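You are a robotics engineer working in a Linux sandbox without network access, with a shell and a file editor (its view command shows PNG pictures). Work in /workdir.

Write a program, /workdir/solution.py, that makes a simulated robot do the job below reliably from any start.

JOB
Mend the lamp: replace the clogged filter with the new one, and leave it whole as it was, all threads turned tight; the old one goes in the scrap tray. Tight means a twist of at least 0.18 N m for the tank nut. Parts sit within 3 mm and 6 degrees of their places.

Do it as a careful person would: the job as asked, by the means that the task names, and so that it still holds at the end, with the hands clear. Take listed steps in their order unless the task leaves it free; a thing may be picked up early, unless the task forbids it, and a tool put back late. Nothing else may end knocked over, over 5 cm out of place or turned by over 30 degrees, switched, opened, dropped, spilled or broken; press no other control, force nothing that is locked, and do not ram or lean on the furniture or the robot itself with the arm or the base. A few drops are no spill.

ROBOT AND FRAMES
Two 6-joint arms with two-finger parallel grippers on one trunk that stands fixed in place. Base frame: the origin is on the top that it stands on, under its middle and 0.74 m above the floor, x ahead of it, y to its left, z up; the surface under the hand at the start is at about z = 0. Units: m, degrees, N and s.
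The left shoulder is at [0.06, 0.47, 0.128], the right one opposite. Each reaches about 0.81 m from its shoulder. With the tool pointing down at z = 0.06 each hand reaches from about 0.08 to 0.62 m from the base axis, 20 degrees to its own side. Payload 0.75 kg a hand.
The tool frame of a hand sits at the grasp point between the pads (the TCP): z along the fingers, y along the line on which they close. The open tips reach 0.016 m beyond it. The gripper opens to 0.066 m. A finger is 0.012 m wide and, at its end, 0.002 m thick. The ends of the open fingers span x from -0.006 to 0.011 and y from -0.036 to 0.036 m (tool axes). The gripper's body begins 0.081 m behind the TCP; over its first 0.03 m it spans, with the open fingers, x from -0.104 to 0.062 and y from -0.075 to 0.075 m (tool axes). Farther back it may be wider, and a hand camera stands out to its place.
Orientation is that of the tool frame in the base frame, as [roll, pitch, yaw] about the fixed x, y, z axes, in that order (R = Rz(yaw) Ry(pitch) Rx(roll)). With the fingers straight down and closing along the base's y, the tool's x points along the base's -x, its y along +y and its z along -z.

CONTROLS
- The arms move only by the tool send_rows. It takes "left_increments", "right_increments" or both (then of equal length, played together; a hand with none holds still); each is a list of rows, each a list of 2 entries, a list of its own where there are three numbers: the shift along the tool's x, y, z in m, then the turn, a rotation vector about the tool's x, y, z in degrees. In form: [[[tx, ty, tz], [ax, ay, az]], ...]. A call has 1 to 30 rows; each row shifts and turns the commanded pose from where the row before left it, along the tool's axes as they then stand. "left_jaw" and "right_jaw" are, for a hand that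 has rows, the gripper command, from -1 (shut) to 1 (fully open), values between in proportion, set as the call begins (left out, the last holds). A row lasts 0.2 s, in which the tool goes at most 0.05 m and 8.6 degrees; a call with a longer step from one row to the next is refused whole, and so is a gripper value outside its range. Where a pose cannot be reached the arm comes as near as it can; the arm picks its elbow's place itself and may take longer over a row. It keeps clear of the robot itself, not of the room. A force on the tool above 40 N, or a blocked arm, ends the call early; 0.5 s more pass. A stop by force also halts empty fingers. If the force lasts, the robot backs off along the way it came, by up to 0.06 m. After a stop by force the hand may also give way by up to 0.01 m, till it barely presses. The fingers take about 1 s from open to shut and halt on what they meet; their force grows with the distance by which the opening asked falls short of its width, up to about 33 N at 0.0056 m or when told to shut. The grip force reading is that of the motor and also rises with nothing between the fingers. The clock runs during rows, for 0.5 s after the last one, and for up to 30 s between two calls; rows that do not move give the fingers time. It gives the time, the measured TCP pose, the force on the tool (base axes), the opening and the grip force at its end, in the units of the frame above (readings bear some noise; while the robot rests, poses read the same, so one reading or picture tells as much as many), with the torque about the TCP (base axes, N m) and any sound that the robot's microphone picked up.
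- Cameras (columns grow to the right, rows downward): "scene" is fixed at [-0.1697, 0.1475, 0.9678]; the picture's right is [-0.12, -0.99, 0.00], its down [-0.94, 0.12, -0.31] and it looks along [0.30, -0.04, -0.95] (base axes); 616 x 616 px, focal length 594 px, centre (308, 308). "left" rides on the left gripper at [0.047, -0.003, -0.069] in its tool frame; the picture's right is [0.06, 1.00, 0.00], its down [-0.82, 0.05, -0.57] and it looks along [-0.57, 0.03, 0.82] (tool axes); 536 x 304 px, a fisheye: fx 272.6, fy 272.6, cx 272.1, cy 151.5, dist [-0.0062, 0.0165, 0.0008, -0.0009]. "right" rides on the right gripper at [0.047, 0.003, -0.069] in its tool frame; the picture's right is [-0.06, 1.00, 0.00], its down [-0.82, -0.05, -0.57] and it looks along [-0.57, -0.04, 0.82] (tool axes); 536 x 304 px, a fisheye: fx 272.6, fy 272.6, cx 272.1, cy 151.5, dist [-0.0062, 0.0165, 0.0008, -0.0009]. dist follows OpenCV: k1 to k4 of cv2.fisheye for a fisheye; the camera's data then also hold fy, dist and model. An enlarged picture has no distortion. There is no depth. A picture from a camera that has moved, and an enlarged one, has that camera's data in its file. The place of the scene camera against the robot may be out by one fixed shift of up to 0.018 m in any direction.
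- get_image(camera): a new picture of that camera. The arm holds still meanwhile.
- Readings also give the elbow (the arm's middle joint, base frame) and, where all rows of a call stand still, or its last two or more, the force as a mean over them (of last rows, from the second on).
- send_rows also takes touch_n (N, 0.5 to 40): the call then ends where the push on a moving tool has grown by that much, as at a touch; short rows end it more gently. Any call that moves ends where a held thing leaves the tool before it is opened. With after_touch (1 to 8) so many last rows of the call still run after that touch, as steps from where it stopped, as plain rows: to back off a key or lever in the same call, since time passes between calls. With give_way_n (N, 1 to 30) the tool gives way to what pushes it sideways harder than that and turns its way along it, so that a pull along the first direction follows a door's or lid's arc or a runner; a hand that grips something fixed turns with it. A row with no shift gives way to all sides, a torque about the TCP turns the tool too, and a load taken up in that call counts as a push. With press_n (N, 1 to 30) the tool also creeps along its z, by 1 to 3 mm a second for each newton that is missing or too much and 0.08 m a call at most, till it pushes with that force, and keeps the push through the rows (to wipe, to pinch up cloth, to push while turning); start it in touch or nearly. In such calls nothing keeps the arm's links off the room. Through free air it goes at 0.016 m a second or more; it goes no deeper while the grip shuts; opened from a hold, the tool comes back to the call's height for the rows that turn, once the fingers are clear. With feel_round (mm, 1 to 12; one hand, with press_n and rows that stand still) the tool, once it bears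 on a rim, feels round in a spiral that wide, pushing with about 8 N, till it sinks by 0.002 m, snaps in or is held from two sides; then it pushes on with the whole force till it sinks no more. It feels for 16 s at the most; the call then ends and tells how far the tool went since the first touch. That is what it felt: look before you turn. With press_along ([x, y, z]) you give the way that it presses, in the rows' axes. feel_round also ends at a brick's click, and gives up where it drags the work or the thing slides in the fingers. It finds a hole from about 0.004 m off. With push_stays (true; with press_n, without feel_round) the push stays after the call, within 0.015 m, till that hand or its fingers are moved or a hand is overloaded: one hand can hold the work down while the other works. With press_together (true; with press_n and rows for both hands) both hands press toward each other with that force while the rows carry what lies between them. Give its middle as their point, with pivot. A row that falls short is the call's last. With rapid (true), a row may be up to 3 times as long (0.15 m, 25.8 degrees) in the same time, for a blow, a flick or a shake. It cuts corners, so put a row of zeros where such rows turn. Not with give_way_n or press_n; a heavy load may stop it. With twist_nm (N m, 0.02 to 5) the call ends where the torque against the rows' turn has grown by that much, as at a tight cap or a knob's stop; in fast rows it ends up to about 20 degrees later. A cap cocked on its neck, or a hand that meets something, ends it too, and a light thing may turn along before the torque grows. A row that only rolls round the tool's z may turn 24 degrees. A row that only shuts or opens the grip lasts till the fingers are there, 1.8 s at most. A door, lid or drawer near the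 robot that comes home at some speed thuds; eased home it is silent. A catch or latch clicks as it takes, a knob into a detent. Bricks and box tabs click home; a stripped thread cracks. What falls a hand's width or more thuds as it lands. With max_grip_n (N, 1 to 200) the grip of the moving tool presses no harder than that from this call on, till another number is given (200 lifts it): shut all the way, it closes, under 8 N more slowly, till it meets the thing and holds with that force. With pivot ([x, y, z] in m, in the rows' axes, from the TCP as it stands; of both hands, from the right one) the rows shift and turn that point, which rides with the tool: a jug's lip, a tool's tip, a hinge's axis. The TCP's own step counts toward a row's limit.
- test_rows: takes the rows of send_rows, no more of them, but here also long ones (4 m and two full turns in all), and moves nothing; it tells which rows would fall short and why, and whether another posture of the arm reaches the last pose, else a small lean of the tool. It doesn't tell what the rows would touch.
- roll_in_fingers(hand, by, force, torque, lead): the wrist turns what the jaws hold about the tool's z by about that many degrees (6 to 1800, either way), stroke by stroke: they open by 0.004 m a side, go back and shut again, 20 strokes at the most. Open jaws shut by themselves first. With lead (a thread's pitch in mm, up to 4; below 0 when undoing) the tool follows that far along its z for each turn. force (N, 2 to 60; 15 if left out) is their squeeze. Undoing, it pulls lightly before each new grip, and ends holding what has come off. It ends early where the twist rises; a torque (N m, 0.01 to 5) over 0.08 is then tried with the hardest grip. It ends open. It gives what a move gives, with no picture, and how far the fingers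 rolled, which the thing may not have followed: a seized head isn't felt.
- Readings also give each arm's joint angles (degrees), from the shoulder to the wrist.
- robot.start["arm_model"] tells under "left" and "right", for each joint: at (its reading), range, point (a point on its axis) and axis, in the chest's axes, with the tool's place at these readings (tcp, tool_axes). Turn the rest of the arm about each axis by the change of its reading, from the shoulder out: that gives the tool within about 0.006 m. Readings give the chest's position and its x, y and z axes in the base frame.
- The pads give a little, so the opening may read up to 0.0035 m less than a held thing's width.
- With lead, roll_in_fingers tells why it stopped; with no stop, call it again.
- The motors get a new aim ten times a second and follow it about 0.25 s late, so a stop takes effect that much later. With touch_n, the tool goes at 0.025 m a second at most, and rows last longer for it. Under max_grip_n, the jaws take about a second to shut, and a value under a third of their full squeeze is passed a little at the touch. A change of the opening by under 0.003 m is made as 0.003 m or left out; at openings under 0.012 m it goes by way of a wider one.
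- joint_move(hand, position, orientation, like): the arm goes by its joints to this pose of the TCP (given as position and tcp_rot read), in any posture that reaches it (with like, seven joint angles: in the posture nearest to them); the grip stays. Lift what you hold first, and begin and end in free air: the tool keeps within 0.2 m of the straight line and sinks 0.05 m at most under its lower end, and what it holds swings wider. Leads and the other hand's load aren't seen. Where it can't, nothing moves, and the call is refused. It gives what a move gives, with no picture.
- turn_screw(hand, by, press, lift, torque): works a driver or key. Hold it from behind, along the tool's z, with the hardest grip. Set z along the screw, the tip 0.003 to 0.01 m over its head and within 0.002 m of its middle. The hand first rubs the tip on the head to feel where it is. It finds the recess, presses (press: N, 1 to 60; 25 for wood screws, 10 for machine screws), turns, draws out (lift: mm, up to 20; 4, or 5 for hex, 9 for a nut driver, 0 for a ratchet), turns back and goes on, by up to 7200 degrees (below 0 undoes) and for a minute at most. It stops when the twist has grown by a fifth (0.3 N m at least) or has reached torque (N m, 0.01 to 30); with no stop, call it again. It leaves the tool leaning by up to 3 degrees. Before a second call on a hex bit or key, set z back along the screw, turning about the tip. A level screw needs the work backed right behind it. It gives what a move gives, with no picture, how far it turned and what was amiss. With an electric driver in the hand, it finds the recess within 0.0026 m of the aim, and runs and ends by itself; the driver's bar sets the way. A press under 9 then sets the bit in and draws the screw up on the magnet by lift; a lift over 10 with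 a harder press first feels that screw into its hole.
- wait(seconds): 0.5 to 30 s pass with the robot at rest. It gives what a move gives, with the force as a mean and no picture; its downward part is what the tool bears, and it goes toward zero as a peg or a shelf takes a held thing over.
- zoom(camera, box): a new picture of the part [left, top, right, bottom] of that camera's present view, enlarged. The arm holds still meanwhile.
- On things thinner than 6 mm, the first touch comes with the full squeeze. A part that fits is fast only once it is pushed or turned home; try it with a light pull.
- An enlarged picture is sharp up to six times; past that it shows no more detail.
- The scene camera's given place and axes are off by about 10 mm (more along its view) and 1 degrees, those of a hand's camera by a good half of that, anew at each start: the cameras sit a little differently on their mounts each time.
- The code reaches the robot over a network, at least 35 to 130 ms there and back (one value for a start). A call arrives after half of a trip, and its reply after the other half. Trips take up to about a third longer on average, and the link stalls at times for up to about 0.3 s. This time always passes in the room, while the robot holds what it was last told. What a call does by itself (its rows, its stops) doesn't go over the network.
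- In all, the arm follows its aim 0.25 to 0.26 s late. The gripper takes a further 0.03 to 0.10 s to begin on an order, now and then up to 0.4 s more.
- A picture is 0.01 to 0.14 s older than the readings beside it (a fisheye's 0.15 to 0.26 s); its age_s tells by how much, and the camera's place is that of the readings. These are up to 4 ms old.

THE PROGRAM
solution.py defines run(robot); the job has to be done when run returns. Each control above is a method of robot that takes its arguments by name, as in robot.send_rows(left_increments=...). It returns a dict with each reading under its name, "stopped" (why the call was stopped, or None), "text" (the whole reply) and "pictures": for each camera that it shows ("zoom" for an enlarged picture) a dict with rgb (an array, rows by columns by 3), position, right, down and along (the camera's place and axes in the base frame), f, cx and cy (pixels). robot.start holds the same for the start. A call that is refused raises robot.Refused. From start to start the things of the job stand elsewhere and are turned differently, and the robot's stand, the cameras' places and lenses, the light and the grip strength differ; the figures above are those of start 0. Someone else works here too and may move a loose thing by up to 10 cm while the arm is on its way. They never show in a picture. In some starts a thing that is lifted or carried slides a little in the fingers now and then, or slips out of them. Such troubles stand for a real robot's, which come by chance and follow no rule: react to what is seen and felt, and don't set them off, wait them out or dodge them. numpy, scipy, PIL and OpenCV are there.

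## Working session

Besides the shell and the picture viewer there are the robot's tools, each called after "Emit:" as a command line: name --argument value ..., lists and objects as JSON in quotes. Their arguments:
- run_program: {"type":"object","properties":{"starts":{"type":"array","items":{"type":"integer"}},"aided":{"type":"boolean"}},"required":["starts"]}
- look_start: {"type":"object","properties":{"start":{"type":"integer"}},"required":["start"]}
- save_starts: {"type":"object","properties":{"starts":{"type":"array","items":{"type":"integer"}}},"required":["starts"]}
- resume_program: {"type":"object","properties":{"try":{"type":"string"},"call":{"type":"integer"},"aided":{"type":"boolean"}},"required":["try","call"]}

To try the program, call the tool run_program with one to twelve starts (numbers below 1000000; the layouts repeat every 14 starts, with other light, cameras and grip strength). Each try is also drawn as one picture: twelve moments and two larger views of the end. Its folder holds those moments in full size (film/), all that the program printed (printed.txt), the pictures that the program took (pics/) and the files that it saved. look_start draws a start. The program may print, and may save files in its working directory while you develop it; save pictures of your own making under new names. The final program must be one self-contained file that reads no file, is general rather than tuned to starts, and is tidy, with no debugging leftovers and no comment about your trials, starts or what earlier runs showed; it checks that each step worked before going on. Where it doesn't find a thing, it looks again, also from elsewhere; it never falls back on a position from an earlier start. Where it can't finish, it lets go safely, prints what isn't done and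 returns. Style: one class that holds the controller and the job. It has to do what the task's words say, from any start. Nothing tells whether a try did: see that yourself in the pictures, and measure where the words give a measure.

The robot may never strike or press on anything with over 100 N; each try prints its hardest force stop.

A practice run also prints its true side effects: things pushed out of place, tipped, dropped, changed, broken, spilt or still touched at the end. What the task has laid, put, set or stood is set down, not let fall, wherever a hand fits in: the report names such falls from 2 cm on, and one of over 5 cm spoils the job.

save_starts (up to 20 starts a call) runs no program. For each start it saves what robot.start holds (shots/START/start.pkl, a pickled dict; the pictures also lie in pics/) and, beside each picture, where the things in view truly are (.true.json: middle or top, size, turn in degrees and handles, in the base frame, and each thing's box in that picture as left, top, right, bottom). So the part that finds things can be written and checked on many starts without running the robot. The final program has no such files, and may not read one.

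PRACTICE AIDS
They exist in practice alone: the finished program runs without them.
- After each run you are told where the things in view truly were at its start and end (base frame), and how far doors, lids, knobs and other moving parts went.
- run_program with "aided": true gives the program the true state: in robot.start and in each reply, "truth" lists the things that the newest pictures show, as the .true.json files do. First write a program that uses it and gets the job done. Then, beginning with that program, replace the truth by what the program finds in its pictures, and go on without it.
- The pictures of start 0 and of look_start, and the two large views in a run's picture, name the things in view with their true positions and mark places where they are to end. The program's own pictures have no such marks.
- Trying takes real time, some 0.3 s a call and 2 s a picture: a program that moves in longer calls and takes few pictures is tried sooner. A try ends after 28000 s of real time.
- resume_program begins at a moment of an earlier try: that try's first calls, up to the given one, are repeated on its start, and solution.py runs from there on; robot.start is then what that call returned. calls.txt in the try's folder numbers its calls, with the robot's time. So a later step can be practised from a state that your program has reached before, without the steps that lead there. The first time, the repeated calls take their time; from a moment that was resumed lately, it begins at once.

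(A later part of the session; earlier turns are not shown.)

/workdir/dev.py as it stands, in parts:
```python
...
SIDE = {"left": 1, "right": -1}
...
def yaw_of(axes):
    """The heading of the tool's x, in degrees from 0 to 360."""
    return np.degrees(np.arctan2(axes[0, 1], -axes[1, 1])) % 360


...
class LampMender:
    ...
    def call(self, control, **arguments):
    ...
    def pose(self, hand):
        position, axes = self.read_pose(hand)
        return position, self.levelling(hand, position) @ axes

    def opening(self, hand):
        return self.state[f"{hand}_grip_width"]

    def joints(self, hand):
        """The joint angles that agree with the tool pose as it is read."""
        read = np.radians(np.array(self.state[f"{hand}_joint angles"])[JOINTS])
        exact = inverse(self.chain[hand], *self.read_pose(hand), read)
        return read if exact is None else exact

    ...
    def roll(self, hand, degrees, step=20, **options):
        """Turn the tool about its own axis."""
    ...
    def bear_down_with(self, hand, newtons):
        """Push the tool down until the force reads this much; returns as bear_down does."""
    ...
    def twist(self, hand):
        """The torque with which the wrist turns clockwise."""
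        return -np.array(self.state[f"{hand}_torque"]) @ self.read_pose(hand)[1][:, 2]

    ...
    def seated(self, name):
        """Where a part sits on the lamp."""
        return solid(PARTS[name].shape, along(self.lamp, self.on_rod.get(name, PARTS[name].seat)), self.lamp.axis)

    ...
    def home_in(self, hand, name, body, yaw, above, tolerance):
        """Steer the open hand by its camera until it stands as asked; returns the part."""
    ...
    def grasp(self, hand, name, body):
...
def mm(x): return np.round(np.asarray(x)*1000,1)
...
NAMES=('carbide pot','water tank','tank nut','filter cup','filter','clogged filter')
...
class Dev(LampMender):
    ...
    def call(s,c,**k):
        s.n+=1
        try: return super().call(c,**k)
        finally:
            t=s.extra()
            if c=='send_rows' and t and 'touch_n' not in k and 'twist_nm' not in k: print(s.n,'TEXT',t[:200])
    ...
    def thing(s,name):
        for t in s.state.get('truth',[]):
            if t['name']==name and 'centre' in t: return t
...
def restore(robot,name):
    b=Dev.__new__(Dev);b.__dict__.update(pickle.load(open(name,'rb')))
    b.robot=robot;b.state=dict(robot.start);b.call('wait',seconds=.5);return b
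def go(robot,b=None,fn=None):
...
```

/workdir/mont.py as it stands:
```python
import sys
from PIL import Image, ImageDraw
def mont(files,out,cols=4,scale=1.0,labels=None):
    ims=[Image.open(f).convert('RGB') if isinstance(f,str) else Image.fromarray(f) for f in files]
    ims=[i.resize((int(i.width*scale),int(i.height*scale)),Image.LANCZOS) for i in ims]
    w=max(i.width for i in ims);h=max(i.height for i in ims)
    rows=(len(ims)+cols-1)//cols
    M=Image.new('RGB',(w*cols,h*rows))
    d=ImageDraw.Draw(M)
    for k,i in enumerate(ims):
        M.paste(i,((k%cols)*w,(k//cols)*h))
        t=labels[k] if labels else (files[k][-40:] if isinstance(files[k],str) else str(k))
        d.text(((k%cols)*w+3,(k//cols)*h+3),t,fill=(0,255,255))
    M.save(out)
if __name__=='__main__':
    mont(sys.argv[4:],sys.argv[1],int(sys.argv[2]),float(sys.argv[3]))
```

Emit:
run_program --starts '[101,102,103,104]' --aided true

```text
start 101: the program ran to its end; ended at 1251 s after 1128 calls; force stops 0; side effects: none; picture: runs/033_start101/film.png
truly, at the start (base frame, m): carbide pot middle [0.136, 0.006, 0.064], turned -82.0 degrees; filter middle [0.092, 0.194, 0.021], turned -60.0 degrees; water tank middle [0.131, 0.005, 0.079], turned -82.0 degrees; tank nut middle [0.136, 0.006, 0.125], turned -82.0 degrees; scrap tray top [0.319, 0.258, 0.004], turned -82.0 degrees; carbide lamp leaflet middle [0.424, -0.09, 0.133], turned -83.0 degrees; scrap tray middle [0.319, 0.258, 0.011], turned -82.0 degrees; carbide lamp parts board middle [0.095, -0.187, 0.005], turned -85.0 degrees; carbide lamp parts board middle [0.101, 0.226, 0.005], turned -98.0 degrees
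truly, at the end (base frame, m): carbide pot middle [0.138, -0.002, 0.064], turned -89.0 degrees; filter middle [0.138, -0.002, 0.059], turned -68.0 degrees; water tank middle [0.133, -0.002, 0.079], turned -87.0 degrees; tank nut middle [0.138, -0.002, 0.125], turned 52.0 degrees; clogged filter middle [0.314, 0.252, 0.015], turned -71.0 degrees; scrap tray top [0.319, 0.258, 0.004], turned -82.0 degrees; carbide lamp parts board middle [0.101, 0.226, 0.005], turned -98.0 degrees; carbide lamp parts board middle [0.095, -0.187, 0.005], turned -85.0 degrees; scrap tray middle [0.319, 0.258, 0.011], turned -82.0 degrees; carbide lamp leaflet middle [0.424, -0.09, 0.133], turned -83.0 degrees
Setback: the nut is not where it was.
Setback: the nut is not where it was.
The lamp is mended.

start 102: the program ran to its end; ended at 1205 s after 1160 calls; force stops 0; side effects: none; picture: runs/033_start102/film.png
truly, at the start (base frame, m): carbide pot middle [0.169, 0.006, 0.064], turned -22.0 degrees; filter middle [0.053, 0.131, 0.018], turned 35.0 degrees; water tank middle [0.167, 0.001, 0.079], turned -22.0 degrees; tank nut middle [0.169, 0.006, 0.125], turned -22.0 degrees; scrap tray top [0.32, 0.18, 0.004], turned -104.0 degrees; carbide lamp leaflet middle [0.369, -0.145, 0.133], turned -93.0 degrees; scrap tray middle [0.32, 0.18, 0.011], turned -104.0 degrees; carbide lamp parts board middle [0.085, 0.25, 0.005], turned -90.0 degrees; carbide lamp parts board middle [0.092, -0.25, 0.005], turned -91.0 degrees
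truly, at the end (base frame, m): carbide pot middle [0.164, 0.008, 0.064], turned -22.0 degrees; water tank middle [0.162, 0.003, 0.079], turned -21.0 degrees; tank nut middle [0.164, 0.008, 0.125], turned 118.0 degrees; clogged filter middle [0.313, 0.178, 0.015], turned 41.0 degrees; scrap tray top [0.32, 0.18, 0.004], turned -104.0 degrees; carbide lamp parts board middle [0.085, 0.25, 0.005], turned -90.0 degrees; carbide lamp parts board middle [0.092, -0.25, 0.005], turned -91.0 degrees; carbide lamp leaflet middle [0.369, -0.145, 0.133], turned -93.0 degrees; scrap tray middle [0.32, 0.18, 0.011], turned -104.0 degrees
The lamp is mended.

start 103: the program ran to its end; ended at 585 s after 512 calls; force stops 0; side effects: cb worn filter is still touched; picture: runs/033_start103/film.png
truly, at the start (base frame, m): carbide pot middle [0.156, -0.057, 0.064], turned -87.0 degrees; filter middle [0.013, 0.145, 0.021], turned 134.0 degrees; water tank middle [0.151, -0.057, 0.079], turned -87.0 degrees; tank nut middle [0.156, -0.057, 0.125], turned -87.0 degrees; scrap tray top [0.246, 0.193, 0.004], turned -89.0 degrees; carbide lamp leaflet middle [0.328, -0.187, 0.133], turned -88.0 degrees; scrap tray middle [0.246, 0.193, 0.011], turned -89.0 degrees; carbide lamp parts board middle [0.06, -0.242, 0.005], turned -86.0 degrees; carbide lamp parts board middle [0.018, 0.2, 0.005], turned -86.0 degrees
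truly, at the end (base frame, m): carbide pot middle [0.155, -0.06, 0.064], turned -86.0 degrees; filter middle [0.013, 0.145, 0.021], turned 134.0 degrees; filter cup middle [0.131, -0.202, 0.018], turned -80.0 degrees; water tank middle [-0.012, -0.193, 0.049], turned -85.0 degrees; tank nut middle [0.142, -0.284, 0.017], turned -135.0 degrees; clogged filter middle [0.12, -0.264, 0.228], turned 4.0 degrees; scrap tray top [0.246, 0.193, 0.004], turned -89.0 degrees; scrap tray middle [0.246, 0.193, 0.011], turned -89.0 degrees; carbide lamp parts board middle [0.06, -0.242, 0.005], turned -86.0 degrees; carbide lamp leaflet middle [0.328, -0.187, 0.133], turned -88.0 degrees; carbide lamp parts board middle [0.018, 0.2, 0.005], turned -86.0 degrees
Setback: the right hand cannot reach [0.2 0.1 0.2].
Setback: the right hand cannot reach [0.2 0.1 0.2].
Setback: the right hand cannot reach [0.2 0.1 0.2].
Setback: the right hand cannot reach [0.2 0.1 0.2].
Setback: the right hand cannot reach [0.2 0.1 0.2].
Setback: the right hand cannot reach [0.2 0.1 0.2].
Setback: no free place for the old filter is to be seen.
Setback: no free place for the old filter is to be seen.
Setback: no free place for the old filter is to be seen.
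Setback: no free place for the old filter is to be seen.
Setback: no free place for the old filter is to be seen.
Setback: no free place for the old filter is to be seen.
Not done: lay the clogged filter in the scrap tray; put the new filter on; put the cup back; put the tank back; turn the reflector as it was; screw the nut on t

start 104: the program ran to its end; ended at 1305 s after 1201 calls; force stops 0; side effects: none; picture: runs/033_start104/film.png
truly, at the start (base frame, m): carbide pot middle [0.199, -0.015, 0.064], turned -84.0 degrees; filter middle [0.079, 0.167, 0.021], turned 167.0 degrees; water tank middle [0.194, -0.016, 0.079], turned -84.0 degrees; tank nut middle [0.199, -0.015, 0.125], turned -84.0 degrees; scrap tray top [0.285, 0.246, 0.004], turned -96.0 degrees; carbide lamp leaflet middle [0.404, -0.136, 0.133], turned -97.0 degrees; scrap tray middle [0.285, 0.246, 0.011], turned -96.0 degrees; carbide lamp parts board middle [0.064, 0.215, 0.005], turned -100.0 degrees; carbide lamp parts board middle [0.1, -0.213, 0.005], turned -102.0 degrees
truly, at the end (base frame, m): carbide pot middle [0.2, -0.026, 0.064], turned 8.0 degrees; filter middle [0.2, -0.026, 0.059], turned -128.0 degrees; water tank middle [0.201, -0.031, 0.079], turned 8.0 degrees; tank nut middle [0.2, -0.026, 0.125], turned 125.0 degrees; clogged filter middle [0.283, 0.244, 0.015], turned 122.0 degrees; scrap tray top [0.285, 0.246, 0.004], turned -96.0 degrees; carbide lamp parts board middle [0.1, -0.213, 0.005], turned -102.0 degrees; carbide lamp parts board middle [0.064, 0.215, 0.005], turned -100.0 degrees; scrap tray middle [0.285, 0.246, 0.011], turned -96.0 degrees; carbide lamp leaflet middle [0.404, -0.136, 0.133], turned -97.0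 degrees
Setback: the nut slipped out of the fingers.
The lamp is mended.
```

```bash
cd /workdir && for s in 101 102 104; do echo == $s; grep "DONE\|Setback\|RECOVER\|TEXT\|tighten\|tips\|heading\|sits" runs/033_start$s/log.txt | sed -e 's/DONE.*cart/DONE cart/' -e 's/ filp.*//' -e 's/ filr.*//' | cut -c1-135; done
```

```text
== 101
38 DONE cart 136 6 64 y-82 t0; watk 131 5 79 y-82 t0; tant 136 6 125 y-82 t0;
47 DONE cart 136 6 64 y-82 t0; watk 131 5 79 y-82 t0; tant 136 6 125 y-82 t0;
326 DONE cart 134 3 64 y-77 t0; watk 128 1 79 y-77 t0; tant 31 -257 17 y12 t0;
339 n73 heading r | 0.53 [127.2   7.9  41.7] t[ 0.3 -0.1] | 0.00 [92.7 -2.1 72.9] t[-55.1 -15.8] 196.0 0.42
393 DONE cart 134 3 64 y-77 t0; watk 120 -228 49 y-78 t0; tant 31 -257 17 y12 t0;
469 DONE cart 134 3 64 y-77 t0; watk 120 -228 49 y-78 t0; tant 31 -257 17 y12 t0;
544 DONE cart 134 3 64 y-77 t0; watk 120 -228 49 y-78 t0; tant 31 -257 17 y12 t0;
636 n182 sits r | 0.63 [139.4   6.4   3.1] t[-2.8 -0.8] | 0.60 [136.5   6.3  50.6] t[-2.9 -0.8] 47.63 0.64
636 DONE cart 134 3 64 y-77 t0; watk 120 -228 49 y-78 t0; tant 31 -257 17 y12 t0;
710 n222 sits l | 0.74 [142.9   1.2   5.5] t[-2.1  0.7] | 0.81 [140.9   1.2  61.5] t[-2.1  0.6] 56.04 0.98
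710 DONE cart 134 3 64 y-77 t0; watk 120 -228 49 y-78 t0; tant 31 -257 17 y12 t0;
719 n224 heading r | 0.52 [ 117.8 -221.4   11.9] t[ 0.1 -0.1] | 0.00 [  83.3 -231.4   43.1] t[-55.1 -15.8] 196.0 0.59
801 n251 sits l | 0.73 [144.2  -5.5   8.1] t[-1.8  2.4] | 0.62 [143.6  -3.7  47.8] t[-2.1  1.8] 39.75 0.98
801 DONE cart 134 3 64 y-77 t0; watk 129 1 79 y-78 t0; tant 31 -257 17 y12 t0;
810 n253 heading r | 0.56 [127.2   7.7  41.5] t[ 0.3 -0.1] | 0.00 [92.4 -1.1 72.8] t[-55.6 -13.9] 194.0 0.39
810 DONE cart 134 3 64 y-77 t0; watk 129 1 79 y-78 t0; tant 31 -257 17 y12 t0;
Setback: the nut is not where it was.
818 RECOVER cart 134 3 64 y-77 t0; watk 129 1 79 y-78 t0; tant 31 -257 17 y12 t0;
Setback: the nut is not where it was.
829 RECOVER cart 134 3 64 y-77 t0; watk 129 1 79 y-78 t0; tant 31 -257 17 y12 t0;
1115 tighten r p [131.8  -1.5 138.4] F [ 1.5  4.7 10.6] Tz 0.24 w 27.1 g 33 0.19 12.0 0.05 
1116 tighten r p [131.6  -1.8 138.3] F [ 1.3  4.7 12.2] Tz 0.22 w 27.1 g 33 0.17 10.26 0.05 
1117 tighten r p [131.5  -1.9 137.5] F [ 4.3 15.3 16.9] Tz 0.14 w 27.1 g 33 0.09 7.96 0.05 
1118 tighten r p [130.9  -2.2 136.9] F [ 3.2 12.9 15.4] Tz 0.09 w 26.4 g 33 0.04 3.37 0.05 
1119 tighten r p [130.6  -2.5 136.5] F [ 2.   6.1 11.4] Tz 0.30 w 26.4 g 33 0.25 -2.63 0.05 
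1121 tips r p [130.6  -2.5 136.4] F [ 1.7  6.5 11.6] Tz 0.25 w 26.4 g 33 2.13 3.59 times; it has
1124 DONE cart 138 -2 64 y-89 t0; watk 133 -2 79 y-87 t0; tant 138 -2 125 y52 t0;
== 102
38 DONE cart 169 6 64 y-22 t0; watk 167 1 79 y-22 t0; tant 169 6 125 y-22 t0;
48 DONE cart 169 6 64 y-22 t0; watk 167 1 79 y-22 t0; tant 169 6 125 y-22 t0;
352 DONE cart 164 4 64 y-15 t0; watk 162 -1 79 y-15 t0; tant 154 -294 17 y74 t0;
365 n82 heading r | 0.54 [170.8  -1.8  43.1] t[ 0.4 -0.1] | 0.00 [161.2 -36.5  74.2] t[-15.8 -55.1] 254.0 0.31
410 DONE cart 164 4 64 y-15 t0; watk 25 -214 49 y-90 t0; tant 154 -293 17 y74 t0;
479 DONE cart 164 4 64 y-15 t0; watk 25 -214 49 y-90 t0; tant 154 -293 17 y74 t0;
551 DONE cart 163 6 64 y-17 t0; watk 25 -214 49 y-90 t0; tant 154 -293 17 y74 t0;
644 n186 sits r | 0.69 [155.2   8.9   1.4] t[ 1.1 -1.3] | 0.73 [155.6   7.3  49.7] t[ 1.2 -1.5] 48.27 0.6
644 DONE cart 162 6 64 y-17 t0; watk 25 -214 49 y-90 t0; tant 154 -293 17 y74 t0;
732 n231 sits l | 0.74 [157.4   5.    0.8] t[-2.   0.5] | 0.79 [155.7   5.6  56.6] t[-2.   0.3] 55.81 0.98
732 DONE cart 162 7 64 y-17 t0; watk 25 -214 49 y-90 t0; tant 154 -293 17 y74 t0;
741 n233 heading r | 0.63 [  40.3 -218.6   13.1] t[0.4 0. ] | 0.00 [   4.5 -218.6   44.4] t[-57.3   0. ] 180.0 0.65
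808 n255 sits l | 0.66 [158.5   7.6   1. ] t[-1.4  2.1] | 0.70 [158.1   9.7  41. ] t[-1.5  1.8] 40.09 1.0
808 DONE cart 162 6 64 y-17 t0; watk 161 1 79 y-17 t0; tant 154 -293 17 y74 t0;
817 n257 heading r | 0.55 [169.2   0.1  43.3] t[ 0.4 -0.2] | 0.00 [159.5 -34.6  74.3] t[-15.8 -55.1] 254.0 0.29
817 DONE cart 162 6 64 y-17 t0; watk 161 1 79 y-17 t0; tant 154 -293 17 y74 t0;
1148 tighten r p [171.1  -0.5 141.9] F [ 2.8  3.1 13.6] Tz 0.11 w 26.9 g 32 0.05 94.0 0.05 
1149 tighten r p [170.2  -0.9 140.9] F [ 4.6 14.2 17.9] Tz 0.06 w 26.5 g 32 0.01 88.14 0.05 
1150 tighten r p [169.6  -1.4 139.8] F [ 0.4 -3.  10.5] Tz 0.26 w 26.5 g 32 0.2 12.0 0.05 
1151 tighten r p [169.4  -1.6 139.5] F [ 3.3 12.1 15.9] Tz 0.30 w 26.1 g 31 0.25 10.48 0.05 
1153 tips r p [169.4  -1.6 139.5] F [ 2.7 10.4 17.9] Tz 0.23 w 26.1 g 32 3.61 4.33 times; it has
1156 DONE cart 164 8 64 y-22 t0; watk 162 3 79 y-21 t0; tant 164 8 125 y118 t0;
== 104
39 DONE cart 199 -15 64 y-84 t0; watk 194 -16 79 y-84 t0; tant 199 -15 125 y-84 t0;
48 DONE cart 199 -15 64 y-84 t0; watk 194 -16 79 y-84 t0; tant 199 -15 125 y-84 t0;
318 TEXT stopped in row 5 (right hand): the held thing left the tool; the commanded pose is now the measured one
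Setback: the nut slipped out of the fingers.
318 RECOVER cart 197 -17 64 y-80 t0; watk 192 -18 79 y-80 t0; tant 197 -17 133 y46 t0;
327 n68 sits l | 0.65 [191.3 -18.4  -3.5] t[-1.7 -0.3] | 0.52 [187.7 -20.5 121.5] t[-1.6 -0.9] 125.06 0.66
399 DONE cart 197 -21 64 y34 t0; watk 200 -26 79 y33 t0; tant 156 -291 17 y104 t0;
412 n96 heading r | 0.41 [203.7 -30.8  40.6] t[ 0.1 -0.1] | 0.00 [222.9 -61.4  71.6] t[ 30.4 -48.6] 302.0 0.34
460 DONE cart 197 -21 64 y34 t0; watk 35 -214 49 y-55 t0; tant 156 -291 17 y104 t0;
520 DONE cart 197 -21 64 y34 t0; watk 35 -214 49 y-55 t0; tant 156 -291 17 y104 t0;
601 DONE cart 197 -21 64 y34 t0; watk 35 -214 49 y-55 t0; tant 156 -291 17 y104 t0;
696 n203 sits r | 0.53 [190.8 -17.2   3.1] t[ 2.4 -1.9] | 0.56 [192.7 -19.1  51.2] t[ 2.2 -2.4] 48.25 0.79
696 DONE cart 196 -21 64 y34 t0; watk 35 -214 49 y-55 t0; tant 156 -291 17 y104 t0;
771 n245 sits l | 0.76 [182.3 -28.5   0.4] t[-1.2 -0.2] | 0.70 [181.7 -28.8  56.3] t[-1.2 -0.5] 55.9 0.99
771 DONE cart 196 -21 64 y34 t0; watk 35 -214 49 y-55 t0; tant 156 -291 17 y104 t0;
780 n247 heading r | 0.45 [  50.4 -221.3   10.5] t[-0.1 -0. ] | 0.00 [  19.8 -240.4   41.5] t[-48.6 -30.4] 212.0 0.58
847 n269 sits l | 0.61 [189.9 -16.9  -9.4] t[-1.1 -0.1] | 0.63 [189.9 -16.2  30.2] t[-1.3 -0.5] 39.57 1.0
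847 DONE cart 197 -21 64 y34 t0; watk 200 -25 79 y36 t0; tant 156 -291 17 y104 t0;
856 n271 heading r | 0.40 [203.6 -30.5  40.8] t[ 0.1 -0.1] | 0.00 [223.8 -60.4  71.8] t[ 32.  -47.5] 304.0 0.36
856 DONE cart 197 -21 64 y34 t0; watk 200 -25 79 y36 t0; tant 156 -291 17 y104 t0;
1166 tighten r p [204.4 -31.7 138.4] F [ 2.4  2.8 10.1] Tz 0.12 w 27.0 g 33 0.07 94.0 0.05 
1167 tighten r p [206.8 -33.5 137.5] F [ 6.   9.5 14. ] Tz 0.26 w 27.0 g 33 0.21 12.0 0.05 
1168 tighten r p [206.6 -33.8 137.3] F [ 5.8 11.9 20.7] Tz 0.11 w 27.0 g 33 0.06 10.65 0.05 
1169 tighten r p [205.4 -34.1 136.9] F [ 5.4  6.8 15.2] Tz 0.02 w 26.4 g 33 -0.03 4.99 0.05 
1170 tighten r p [204.8 -34.6 136.4] F [ 4.5  6.7 13.3] Tz 0.19 w 26.4 g 33 0.14 -1.01 0.05 
1172 tips r p [204.7 -34.6 136.4] F [ 4.9  6.1 12.8] Tz 0.20 w 26.1 g 33 2.71 3.84 times; it has
1189 tighten r p [206.5 -38.2 135.8] F [ 5.5  7.9 18.2] Tz 0.11 w 26.4 g 33 0.06 94.0 0.05 
1190 tighten r p [207.1 -40.1 135.3] F [ 1.5 -3.5 13.4] Tz 0.29 w 26.4 g 33 0.23 12.0 0.05 
1191 tighten r p [206.7 -41.2 135.2] F [ 0.9 -9.2 12.1] Tz 0.18 w 26.4 g 32 0.13 10.8 0.05 
1192 tighten r p [205.7 -41.8 135.1] F [ 2.6 -1.9 18.6] Tz 0.36 w 26.4 g 33 0.31 7.31 0.05 
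1194 tips r p [205.7 -41.8 135.1] F [ 3.4  0.1 19.8] Tz 0.31 w 26.4 g 33 1.21 3.82 times; it has
1197 DONE cart 200 -26 64 y8 t0; watk 201 -31 79 y8 t0; tant 200 -26 125 y125 t0;
```

```bash
cd /workdir && awk '$1>=300 && $1<=395' runs/033_start104/log.txt | grep -v " track \| hold " | cut -c1-140; echo; grep " stroke " runs/033_start101/log.txt | tail -22 | cut -c1-125;  awk '$1>=1100 && $1<=1116' runs/033_start101/log.txt | cut -c1-150
```

```text
307 stroke r p [203.5 -25.2 146.9] F [2.1 3.1 6.3] Tz 0.01 w 26.4 g 33 124.32 0.0 
310 n59 lost r | 0.38 [202.9 -25.9   0.8] t[-0. -0.] | 0.52 [202.8 -26.4 126.1] t[ 0.3 -0.2]
311 n60 w 0.64 0.58 [ -0.5   0.3 125.6] [-0.5 -1.5]
311   M [ -0.5  -0.  125.6] [-0.6 -1.3] [-2.  -1.   0.6] Fz -0 TRUE [  0.  -1. 125.] t0
314 n62 w 0.45 0.53 [ -0.4  -1.2 130.1] [0.4 1.2]
315 n63 w 0.64 0.59 [ -0.6  -0.4 130.6] [-0.2 -0.2]
315   M [ -0.5  -1.1 130.5] [-0.3  0.4] [-2.  -1.1  0.2] Fz -7 TRUE [  0.  -1. 131.] t1
316 n65 w 0.45 0.51 [ -0.5  -1.2 130.1] [0.5 1.1]
317 n66 w 0.65 0.61 [ -0.6  -0.6 130.6] [-0.1 -0.2]
317   M [ -0.5  -1.2 130.5] [-0.1  0.4] [-2.  -1.1  0.3] Fz -7 TRUE [  0.  -1. 131.] t1
318 TEXT stopped in row 5 (right hand): the held thing left the tool; the commanded pose is now the measured one
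318 RECOVER cart 197 -17 64 y-80 t0; watk 192 -18 79 y-80 t0; tant 197 -17 133 y46 t0; filr 79 167 21 y167 t0; [('left', array([176.6, 143.1
326 n67 recognise l | 0.64 [191.4 -18.3  -3.5] t[-1.7 -0.2] 1.0
327 n68 sits l | 0.65 [191.3 -18.4  -3.5] t[-1.7 -0.3] | 0.52 [187.7 -20.5 121.5] t[-1.6 -0.9] 125.06 0.66
335 n69 recognise r | 0.38 [204.  -26.3   0.3] t[-0.2  0. ] 0.97
339 n70 recognise l | 0.62 [191.  -18.9  -2.8] t[-1.7 -0.1] 1.0
375 stroke r p [204.2 -27.8 145.1] F [1.7 6.3 8.4] Tz -0.47 w 26.4 g 33 124.4 -0.46 
378 n81 w 0.52 0.54 [ -0.1   0.5 125. ] [ 0.3 -0. ]
379 n82 w 0.64 0.48 [ -0.3   3.1 125.7] [ 0.1 -1.3]
379   M [  0.1   0.4 125.4] [ 0.  -0.5] [-0.3 -3.4 -0.2] Fz -0 TRUE [  0.   0. 126.] t0
382 n84 w 0.50 0.51 [ -0.2  -0.6 128.4] [ 0.2 -0.4]
383 n85 w 0.62 0.56 [ -0.7   2.2 129. ] [-0.4 -1.6]
383   M [ -0.3  -0.6 128.8] [-0.3 -1. ] [-0.9 -3.6 -0.2] Fz -0 TRUE [  0.  -1. 129.] t0
384 n87 w 0.51 0.51 [ -0.2  -0.6 128.4] [ 0.2 -0.4]
385 n88 w 0.62 0.56 [ -2.7   2.3 129. ] [-0.3 -1.5]
385   M [ -1.1  -0.8 128.8] [-0.3 -1. ] [-0.9 -3.7 -0.2] Fz -0 TRUE [  0.  -1. 129.] t0
388 n90 w 0.47 0.56 [  2.    0.9 148.6] [0.2 0.3]
389 n91 w 0.62 0.55 [  1.2   3.9 149.4] [0.6 0.3]
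389   M [  1.7   0.7 149.3] [0.2 0.1] [-0.9 -3.7 -0.2] Fz -7 TRUE [  2.   1. 150.] t1
395 touch r p [ 162.4 -299.3   28.9] F [1.7 1.  2.3] Tz -0.07 w 26.4 g 33 -0.0 stopped in row 9 (

268 stroke r p [128.1   7.7 146. ] F [-1.8 -3.7  6.2] Tz -0.09 w 26.4 g 33 123.86 -0.09 
291 stroke r p [127.7   7.4 147.6] F [ 0.4  1.8 10.2] Tz -0.04 w 26.1 g 32 123.97 -0.03 
302 stroke r p [128.4   7.1 148.8] F [1.6 4.7 9. ] Tz -0.04 w 26.1 g 34 124.28 -0.04 
911 stroke r p [127.7   3.9 145.7] F [-0.1 -4.5  5.8] Tz 0.06 w 26.1 g 33 124.99 0.06 
922 stroke r p [127.7   3.4 147. ] F [ 0.6  4.5 13. ] Tz 0.07 w 26.1 g 33 124.23 0.07 
942 stroke r p [128.2   3.  146.3] F [ 1.1  2.3 11.1] Tz 0.03 w 26.4 g 33 123.89 0.03 
950 stroke r p [127.8   2.8 146.6] F [ 1.3  7.5 13.5] Tz 0.06 w 26.1 g 33 123.48 0.05 
961 stroke r p [128.    4.1 144.1] F [ 2.2 10.4 13. ] Tz 0.05 w 26.1 g 33 123.12 0.04 
969 stroke r p [128.2   3.9 143.4] F [ 1.4  9.8 12.6] Tz 0.09 w 26.1 g 33 122.72 0.08 
977 stroke r p [128.3   3.6 142.9] F [1.5 5.4 6.9] Tz 0.04 w 26.1 g 34 122.3 0.03 
991 stroke r p [128.1   3.8 142.6] F [0.8 4.3 5.3] Tz 0.05 w 26.1 g 32 121.87 0.05 
999 stroke r p [128.    3.7 142.7] F [0.4 1.8 6. ] Tz 0.09 w 26.1 g 33 121.5 0.09 
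1007 stroke r p [128.4   3.4 142.9] F [0.6 1.6 6.8] Tz 0.02 w 26.1 g 32 121.05 0.02 
1015 stroke r p [128.    3.2 142.9] F [0.4 3.8 4.9] Tz 0.05 w 26.1 g 33 120.68 0.05 
1023 stroke r p [128.2   3.1 143.5] F [ 0.9  2.5 12.3] Tz 0.04 w 26.1 g 33 120.22 0.03 
1031 stroke r p [128.4   2.9 143.5] F [2.  8.  9.2] Tz 0.01 w 26.1 g 33 119.78 -0.0 
1039 stroke r p [128.6   2.7 143.6] F [0.  2.8 4.2] Tz 0.06 w 26.1 g 33 119.34 0.06 
1050 stroke r p [128.8   2.6 139.5] F [1.  5.5 8.5] Tz 0.06 w 26.1 g 33 118.96 0.06 
1064 stroke r p [129.3   2.  139. ] F [ 1.4  2.3 17.8] Tz 0.03 w 26.4 g 33 118.58 0.02 
1081 stroke r p [129.2   2.4 140.1] F [ 2.   4.9 12.2] Tz 0.03 w 26.4 g 33 118.13 0.03 
1092 stroke r p [129.7   1.  141.9] F [ 1.5 -2.2  5.4] Tz 0.04 w 26.4 g 33 117.71 0.04 
1103 stroke r p [130.3   1.1 138.7] F [1.5 7.7 3.2] Tz -0.23 w 26.4 g 33 117.31 -0.23 stopped in row 4 (
1100 n336 track r | 0.54 [130.6   2.5   1.3] t[ 0.2 -0.3] | 0.60 [130.8   1.6 118.6] t[ 0.2 -0.3]
1103 stroke r p [130.3   1.1 138.7] F [1.5 7.7 3.2] Tz -0.23 w 26.4 g 33 117.31 -0.23 stopped in row 4 (
1108 n337 track r | 0.56 [130.7   2.2   1.3] t[ 0.2 -0.3] | 0.61 [130.8   1.4 118.5] t[ 0.1 -0.3]
1115 tighten r p [131.8  -1.5 138.4] F [ 1.5  4.7 10.6] Tz 0.24 w 27.1 g 33 0.19 12.0 0.05 
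1116 tighten r p [131.6  -1.8 138.3] F [ 1.3  4.7 12.2] Tz 0.22 w 27.1 g 33 0.17 10.26 0.05 
```

```bash
cd /workdir && awk '$1>=810 && $1<=845' runs/033_start101/log.txt | cut -c1-140; ls runs/033_start101/*.pkl;  awk '$1>=330 && $1<=395' runs/033_start104/log.txt | grep " track " | cut -c1-140
```

```text
810 n253 heading r | 0.56 [127.2   7.7  41.5] t[ 0.3 -0.1] | 0.00 [92.4 -1.1 72.8] t[-55.6 -13.9] 194.0 0.39
810 DONE turn the reflector as it was cart 134 3 64 y-77 t0; watk 129 1 79 y-78 t0; tant 31 -257 17 y12 t0; filp 134 2 64 y-78 t0; filr 133 
814 n254 recognise r | 0.51 [  28.1 -254.1    1.7] t[-16.    3.6] 0.51
818 n255 track r | 0.22 [  30.3 -256.     4.4] t[-15.3   2.6]
818 RECOVER cart 134 3 64 y-77 t0; watk 129 1 79 y-78 t0; tant 31 -257 17 y12 t0; filp 134 2 64 y-78 t0; filr 133 3 59 y-56 t0; clor 314 252
825 n256 recognise r | 0.51 [  27.  -254.9    2.7] t[-11.2   6.8] 0.71
829 n257 track r | 0.29 [  25.7 -254.7    5.4] t[-6.   3.8]
829 RECOVER cart 134 3 64 y-77 t0; watk 129 1 79 y-78 t0; tant 31 -257 17 y12 t0; filp 134 2 64 y-78 t0; filr 133 3 59 y-56 t0; clor 314 252
836 n258 recognise r | 0.52 [  26.5 -253.9    2.5] t[-9.6  1.5] 0.64
840 n259 track r | 0.44 [  23.6 -254.1    8.1] t[-1.4  0.6]
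843 n260 track r | 0.58 [  23.4 -252.9   10.3] t[-0.1  0. ]
runs/033_start101/snap_1125_on_tight.pkl
runs/033_start101/snap_327__nut_off.pkl
runs/033_start101/snap_394_tank_off.pkl
runs/033_start101/snap_39_the_lamp.pkl
runs/033_start101/snap_470__cup_off.pkl
runs/033_start101/snap_48_w_filter.pkl
runs/033_start101/snap_545_rap_tray.pkl
runs/033_start101/snap_637_ilter_on.pkl
runs/033_start101/snap_711_cup_back.pkl
runs/033_start101/snap_802_ank_back.pkl
runs/033_start101/snap_811_s_it_was.pkl
runs/033_start101/snap_819_recover.pkl
runs/033_start101/snap_830_recover.pkl
343 n71 track r | 0.48 [203.1 -26.    0.6] t[ 0.1 -0. ] | 0.51 [203.3 -26.4 125. ] t[0. 0.]
346 n72 track r | 0.50 [203.2 -26.    0.8] t[0.1 0. ] | 0.51 [203.4 -26.3 125.1] t[-0.   0.1]
349 n73 track r | 0.42 [203.5 -27.    0.4] t[-0.   0.5] | 0.57 [203.6 -26.6 124.7] t[-0.1  0.4]
352 n74 track r | 0.49 [203.3 -25.7   0.4] t[-0.  -0.1] | 0.59 [203.4 -26.3 124.9] t[-0.1 -0.1]
355 n75 track r | 0.50 [203.4 -26.1   0.5] t[0. 0.] | 0.59 [203.6 -26.4 124.9] t[-0.  0.]
358 n76 track r | 0.51 [203.3 -25.7   0.5] t[ 0.  -0.1] | 0.60 [203.4 -26.3 124.8] t[-0.1 -0.1]
366 n77 track r | 0.43 [203.8 -27.2   0.5] t[-0.   0.5] | 0.58 [203.9 -26.8 124.7] t[-0.   0.4]
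369 n78 track r | 0.42 [203.5 -27.1   0.7] t[0.  0.5] | 0.57 [203.7 -26.8 125. ] t[0.  0.4]
372 n79 track r | 0.48 [203.7 -26.1   0.4] t[ 0. -0.] | 0.57 [203.8 -26.6 124.8] t[ 0. -0.]
```

```bash
cd /workdir && cat > t_main.py <<'E'
def run(robot):
    b=restore(robot,'/workdir/runs/033_start101/snap_811_s_it_was.pkl');h='right'
    b.on_rod['nut']=.1173;del b.loose['nut']
    for x in SIDE: b.command[x]=b.joints(x)
    def show(tag):
        t1=b.twist(h);b.call('wait',seconds=1);t2=b.twist(h);F=b.state[h+'_force']
        b.call('get_image',camera='left')
        T=[(b.thing(n) or {'yaw':999})['yaw'] for n in NAMES[:3]]
        print(tag,'tw %.2f %.2f'%(t1,t2),'cmd-q %.1f'%np.degrees(b.command[h][5]-b.joints(h)[5]),'yaw %.1f'%yaw_of(b.pose(h)[1]),'pot,tank,nut',*T,'F',np.array(F),'p',mm(b.pose(h)[0]),'w %.1f'%(b.opening(h)*1000),mm(b.thing(NAMES[0])['centre'])[:2])
    def f():
        nut=b.home_in(h,'nut',b.seated('nut'),240,0,.0008)
        show('open');b.grasp(h,'nut',nut);show('grip')
        for k in range(5):
            b.roll(h,-2);show('undo')
        b.roll(h,3);show('back')
        r=b.bear_down_with(h,20);show('push')
        for k in range(22):
            b.roll(h,2);show('do')
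        for k in range(22):
            b.roll(h,-2);show('undo')
    go(robot,b,f)
E
cat dev.py t_main.py > solution.py; sed -n 1106,1110p runs/033_start101/calls.txt
```

```text
1106 1227.0 s send_rows
1107 1228.1 s wait
1108 1228.3 s zoom
1109 1229.9 s send_rows
1110 1230.8 s send_rows
```

Emit:
resume_program --try "033_start101" --call 1097 --aided true

```text
start 101: the program ran to its end; ended at 1370 s after 173 calls; force stops 0; side effects: cb tank is still touched; cb nut is still touched; picture: runs/034_start101/film.png
truly, at the start (base frame, m): carbide pot middle [0.136, 0.006, 0.064], turned -82.0 degrees; filter middle [0.092, 0.194, 0.021], turned -60.0 degrees; water tank middle [0.131, 0.005, 0.079], turned -82.0 degrees; tank nut middle [0.136, 0.006, 0.125], turned -82.0 degrees; scrap tray top [0.319, 0.258, 0.004], turned -82.0 degrees; carbide lamp leaflet middle [0.424, -0.09, 0.133], turned -83.0 degrees; scrap tray middle [0.319, 0.258, 0.011], turned -82.0 degrees; carbide lamp parts board middle [0.095, -0.187, 0.005], turned -85.0 degrees; carbide lamp parts board middle [0.101, 0.226, 0.005], turned -98.0 degrees
truly, at the end (base frame, m): carbide pot middle [0.138, -0.004, 0.064], turned -82.0 degrees; water tank middle [0.133, -0.004, 0.079], turned -80.0 degrees; tank nut middle [0.138, -0.004, 0.125], turned 56.0 degrees; clogged filter middle [0.314, 0.252, 0.015], turned -71.0 degrees; scrap tray top [0.319, 0.258, 0.004], turned -82.0 degrees; carbide lamp parts board middle [0.101, 0.226, 0.005], turned -98.0 degrees; carbide lamp parts board middle [0.095, -0.187, 0.005], turned -85.0 degrees; scrap tray middle [0.319, 0.258, 0.011], turned -82.0 degrees; carbide lamp leaflet middle [0.424, -0.09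, 0.133], turned -83.0 degrees
```

```bash
cd /workdir && cut -c1-150 runs/034_start101/log.txt
```

```text
813 n254 track r | 0.53 [130.7   2.7   1.7] t[ 0.2 -0.4] | 0.61 [130.8   1.7 118.9] t[ 0.1 -0.4]
816 n255 track r | 0.56 [130.8   2.4   1.3] t[ 0.3 -0.3] | 0.63 [131.    1.5 118.5] t[ 0.2 -0.3]
819 n256 track r | 0.52 [130.6   2.4   1.1] t[ 0.2 -0.3] | 0.62 [130.8   1.5 118.4] t[ 0.2 -0.4]
822 n257 track r | 0.56 [130.6   2.2   1.2] t[ 0.2 -0.3] | 0.63 [130.8   1.3 118.5] t[ 0.2 -0.3]
825 n258 track r | 0.54 [130.6   2.6   1.1] t[ 0.2 -0.3] | 0.63 [130.8   1.7 118.4] t[ 0.2 -0.3]
open tw -0.04 0.04 cmd-q -0.2 yaw 240.1 pot,tank,nut -83.0 -81.0 74.0 F [ 0.4 -0.3  2.5] p [130.4   2.  139.5] w 44.2 [137.  -3.]
grip tw 0.00 -0.02 cmd-q -0.1 yaw 240.1 pot,tank,nut -83.0 -81.0 74.0 F [ 0.2 -1.9  2.3] p [130.7   1.8 139.5] w 26.4 [137.  -3.]
undo tw -0.02 -0.04 cmd-q 0.1 yaw 242.1 pot,tank,nut -83.0 -81.0 76.0 F [ 0.4 -1.1  1.5] p [130.7   1.8 139.5] w 26.4 [137.  -3.]
undo tw -0.05 -0.01 cmd-q -0.1 yaw 244.1 pot,tank,nut -83.0 -81.0 78.0 F [ 0.6 -0.6  0.2] p [130.7   1.8 139.5] w 26.4 [137.  -3.]
undo tw -0.09 -0.05 cmd-q 0.2 yaw 246.1 pot,tank,nut -83.0 -81.0 80.0 F [1.5 1.2 2.6] p [130.6   1.8 139.5] w 26.4 [137.  -3.]
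undo tw -0.03 -0.04 cmd-q -0.1 yaw 247.9 pot,tank,nut -83.0 -81.0 82.0 F [0.5 0.2 1.2] p [130.6   1.8 139.5] w 26.4 [137.  -3.]
undo tw -0.06 -0.02 cmd-q -0.0 yaw 249.9 pot,tank,nut -83.0 -81.0 84.0 F [ 0.2 -0.3  0.7] p [130.7   1.8 139.5] w 26.4 [137.  -3.]
back tw 0.08 0.06 cmd-q 0.1 yaw 247.7 pot,tank,nut -83.0 -81.0 81.0 F [ 0.  -2.8  0.4] p [130.7   1.7 139.4] w 26.4 [137.  -3.]
push tw 0.02 -0.00 cmd-q -0.3 yaw 247.4 pot,tank,nut -83.0 -81.0 81.0 F [ 2.9 17.5 19.1] p [130.6   1.6 139.3] w 26.4 [137.  -3.]
do tw 0.06 0.05 cmd-q 0.1 yaw 245.4 pot,tank,nut -83.0 -81.0 79.0 F [ 2.4 16.6 19.7] p [130.6   1.5 139.3] w 26.4 [137.  -3.]
do tw 0.10 0.07 cmd-q 0.2 yaw 243.8 pot,tank,nut -83.0 -81.0 77.0 F [ 1.7 15.1 18.4] p [130.5   1.4 139.6] w 26.4 [137.  -4.]
do tw 0.07 0.02 cmd-q 0.2 yaw 241.7 pot,tank,nut -83.0 -81.0 75.0 F [ 3.3 17.  18.6] p [130.4   1.3 139.5] w 26.4 [137.  -4.]
do tw 0.09 0.07 cmd-q 0.2 yaw 239.9 pot,tank,nut -83.0 -81.0 73.0 F [ 2.5 15.9 18.3] p [130.4   1.2 139.5] w 26.4 [137.  -4.]
do tw 0.05 0.04 cmd-q 0.1 yaw 237.6 pot,tank,nut -83.0 -81.0 71.0 F [ 2.5 14.4 17.9] p [130.4   1.2 139.5] w 26.4 [137.  -4.]
do tw 0.09 0.11 cmd-q 0.1 yaw 235.8 pot,tank,nut -83.0 -81.0 69.0 F [ 3.  16.8 18.4] p [130.4   1.1 139.4] w 26.4 [137.  -4.]
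do tw 0.03 0.07 cmd-q 0.1 yaw 233.6 pot,tank,nut -83.0 -81.0 67.0 F [ 1.7  4.  10.6] p [130.4   1.  139.4] w 26.4 [136.  -4.]
do tw 0.13 0.05 cmd-q 0.2 yaw 231.8 pot,tank,nut -83.0 -81.0 65.0 F [ 1.5  6.3 11.2] p [130.3   0.9 139.4] w 26.4 [136.  -4.]
do tw 0.18 0.09 cmd-q 0.1 yaw 230.0 pot,tank,nut -83.0 -81.0 64.0 F [ 3.   9.1 14.7] p [130.3   0.9 139.4] w 26.4 [136.  -4.]
do tw 0.21 0.18 cmd-q 0.1 yaw 228.2 pot,tank,nut -83.0 -81.0 62.0 F [ 1.3  6.6 14.6] p [130.3   0.9 139.3] w 26.4 [136.  -4.]
do tw 0.27 0.27 cmd-q 0.0 yaw 226.3 pot,tank,nut -83.0 -81.0 60.0 F [ 1.5  6.2 14.8] p [130.4   0.7 139.2] w 26.4 [136.  -4.]
do tw 0.28 0.27 cmd-q -0.0 yaw 224.1 pot,tank,nut -84.0 -82.0 58.0 F [ 1.7  8.9 16. ] p [130.4   0.7 139.2] w 26.4 [136.  -4.]
do tw 0.32 0.31 cmd-q -0.0 yaw 222.7 pot,tank,nut -84.0 -82.0 56.0 F [ 2.3  6.8 13.7] p [130.4   0.6 139.2] w 26.4 [136.  -4.]
do tw 0.32 0.31 cmd-q 0.0 yaw 220.6 pot,tank,nut -84.0 -82.0 55.0 F [ 1.9  6.7 13.9] p [130.3   0.5 139.1] w 26.4 [136.  -4.]
do tw 0.40 0.35 cmd-q -0.0 yaw 218.7 pot,tank,nut -84.0 -82.0 53.0 F [ 2.5  8.1 15.8] p [130.3   0.4 139.1] w 26.4 [136.  -4.]
do tw 0.48 0.38 cmd-q -0.2 yaw 216.7 pot,tank,nut -85.0 -82.0 52.0 F [ 1.1  6.7 14.1] p [130.1   0.3 139. ] w 26.4 [136.  -4.]
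do tw 0.49 0.37 cmd-q -0.2 yaw 214.9 pot,tank,nut -85.0 -83.0 51.0 F [ 0.8  6.9 14.5] p [130.1   0.  139. ] w 26.4 [136.  -4.]
do tw 0.46 0.36 cmd-q -0.1 yaw 212.8 pot,tank,nut -85.0 -83.0 49.0 F [ 1.9  1.4 12.1] p [129.9  -0.2 138.9] w 26.4 [136.  -5.]
do tw 0.47 0.31 cmd-q -0.3 yaw 210.8 pot,tank,nut -87.0 -84.0 48.0 F [ 1.1 -4.   9.2] p [129.5  -1.  138.6] w 26.4 [136.  -5.]
do tw 0.44 0.35 cmd-q -0.1 yaw 208.7 pot,tank,nut -87.0 -85.0 48.0 F [ 2.5 12.4 19. ] p [129.2  -1.1 138.3] w 26.7 [136.  -5.]
do tw 0.43 0.34 cmd-q -0.3 yaw 206.7 pot,tank,nut -87.0 -85.0 47.0 F [ 1.9 12.1 18. ] p [128.9  -1.  138.3] w 26.7 [136.  -5.]
do tw 0.43 0.36 cmd-q -0.1 yaw 204.7 pot,tank,nut -88.0 -86.0 46.0 F [ 0.3  3.4 14.3] p [128.4  -1.3 138.2] w 26.7 [136.  -5.]
undo tw -0.10 -0.08 cmd-q -0.1 yaw 204.8 pot,tank,nut -88.0 -86.0 46.0 F [-1.1  2.1 12.4] p [128.4  -1.3 138.2] w 26.7 [136.  -5.]
undo tw -0.09 -0.06 cmd-q -0.1 yaw 207.0 pot,tank,nut -88.0 -86.0 46.0 F [-1.1  3.5 14.1] p [128.2  -1.4 138. ] w 26.7 [136.  -5.]
undo tw -0.15 -0.10 cmd-q 0.0 yaw 208.9 pot,tank,nut -88.0 -86.0 47.0 F [-0.5  0.5 11.8] p [128.1  -1.5 137.9] w 26.4 [136.  -5.]
undo tw -0.16 -0.16 cmd-q 0.0 yaw 210.9 pot,tank,nut -87.0 -85.0 47.0 F [ 0.5  1.2 12.8] p [128.1  -1.6 137.7] w 26.4 [136.  -5.]
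undo tw -0.22 -0.20 cmd-q 0.0 yaw 212.7 pot,tank,nut -87.0 -85.0 47.0 F [-1.2  1.8 12.2] p [128.1  -1.4 137.3] w 26.4 [136.  -5.]
undo tw -0.26 -0.25 cmd-q 0.0 yaw 214.5 pot,tank,nut -87.0 -85.0 47.0 F [-1.5 -9.   7.1] p [128.1  -1.5 137.1] w 26.4 [136.  -5.]
undo tw -0.33 -0.25 cmd-q 0.2 yaw 216.4 pot,tank,nut -87.0 -85.0 47.0 F [-1.7 -9.   7.7] p [128.1  -1.5 136.9] w 26.4 [136.  -5.]
undo tw -0.36 -0.30 cmd-q -0.0 yaw 218.3 pot,tank,nut -87.0 -85.0 47.0 F [-2.8 -9.3  7.7] p [128.1  -1.4 136.7] w 26.4 [136.  -5.]
undo tw -0.43 -0.37 cmd-q 0.1 yaw 220.1 pot,tank,nut -87.0 -85.0 48.0 F [-0.4  4.1 12.7] p [128.2  -1.4 136.6] w 26.4 [136.  -5.]
undo tw -0.42 -0.37 cmd-q 0.1 yaw 221.9 pot,tank,nut -87.0 -85.0 48.0 F [-0.7  4.3 12.5] p [128.1  -1.6 136.4] w 26.4 [136.  -5.]
undo tw -0.31 -0.29 cmd-q 0.2 yaw 224.3 pot,tank,nut -86.0 -84.0 48.0 F [ 0.6 10.7 17.3] p [128.   -2.2 136.2] w 26.7 [136.  -5.]
undo tw -0.42 -0.34 cmd-q 0.1 yaw 226.1 pot,tank,nut -86.0 -83.0 49.0 F [ 0.5  3.5 12.7] p [128.2  -2.3 136.1] w 26.7 [136.  -5.]
undo tw -0.35 -0.34 cmd-q 0.1 yaw 228.0 pot,tank,nut -85.0 -83.0 49.0 F [-0.8  0.   9.9] p [128.2  -2.5 135.8] w 26.7 [136.  -5.]
undo tw -0.39 -0.32 cmd-q 0.2 yaw 230.0 pot,tank,nut -85.0 -82.0 50.0 F [-1.3  1.9  8.9] p [128.5  -2.5 135.8] w 26.7 [137.  -5.]
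undo tw -0.12 -0.07 cmd-q -0.1 yaw 232.9 pot,tank,nut -84.0 -82.0 51.0 F [ 0.  -0.6  9.8] p [128.5  -2.3 135.6] w 26.4 [137.  -5.]
undo tw -0.20 -0.13 cmd-q 0.0 yaw 234.8 pot,tank,nut -84.0 -82.0 51.0 F [-0.9  0.6  9.9] p [128.5  -2.7 135.6] w 26.4 [137.  -4.]
undo tw -0.16 -0.12 cmd-q 0.0 yaw 236.8 pot,tank,nut -83.0 -81.0 51.0 F [-1.9 -5.7  8. ] p [128.9  -3.3 135.6] w 26.1 [137.  -4.]
undo tw -0.22 -0.14 cmd-q 0.0 yaw 238.7 pot,tank,nut -83.0 -81.0 51.0 F [-1.  -7.2  7.9] p [128.9  -3.7 135.5] w 25.7 [137.  -4.]
undo tw -0.22 -0.15 cmd-q 0.1 yaw 240.6 pot,tank,nut -83.0 -81.0 52.0 F [ 0.9  5.8 17.3] p [129.   -3.8 135.3] w 25.7 [138.  -4.]
undo tw -0.25 -0.17 cmd-q 0.2 yaw 242.4 pot,tank,nut -82.0 -80.0 53.0 F [-0.4  4.4 14.5] p [129.4  -3.8 135.2] w 25.7 [138.  -4.]
undo tw -0.26 -0.17 cmd-q 0.2 yaw 244.4 pot,tank,nut -82.0 -80.0 54.0 F [ 0.4  0.1 13.6] p [129.7  -3.9 135.3] w 25.7 [138.  -4.]
undo tw -0.27 -0.19 cmd-q 0.2 yaw 246.5 pot,tank,nut -82.0 -80.0 56.0 F [-1.1 -6.4  6.5] p [129.9  -3.9 135.2] w 25.7 [138.  -4.]
```

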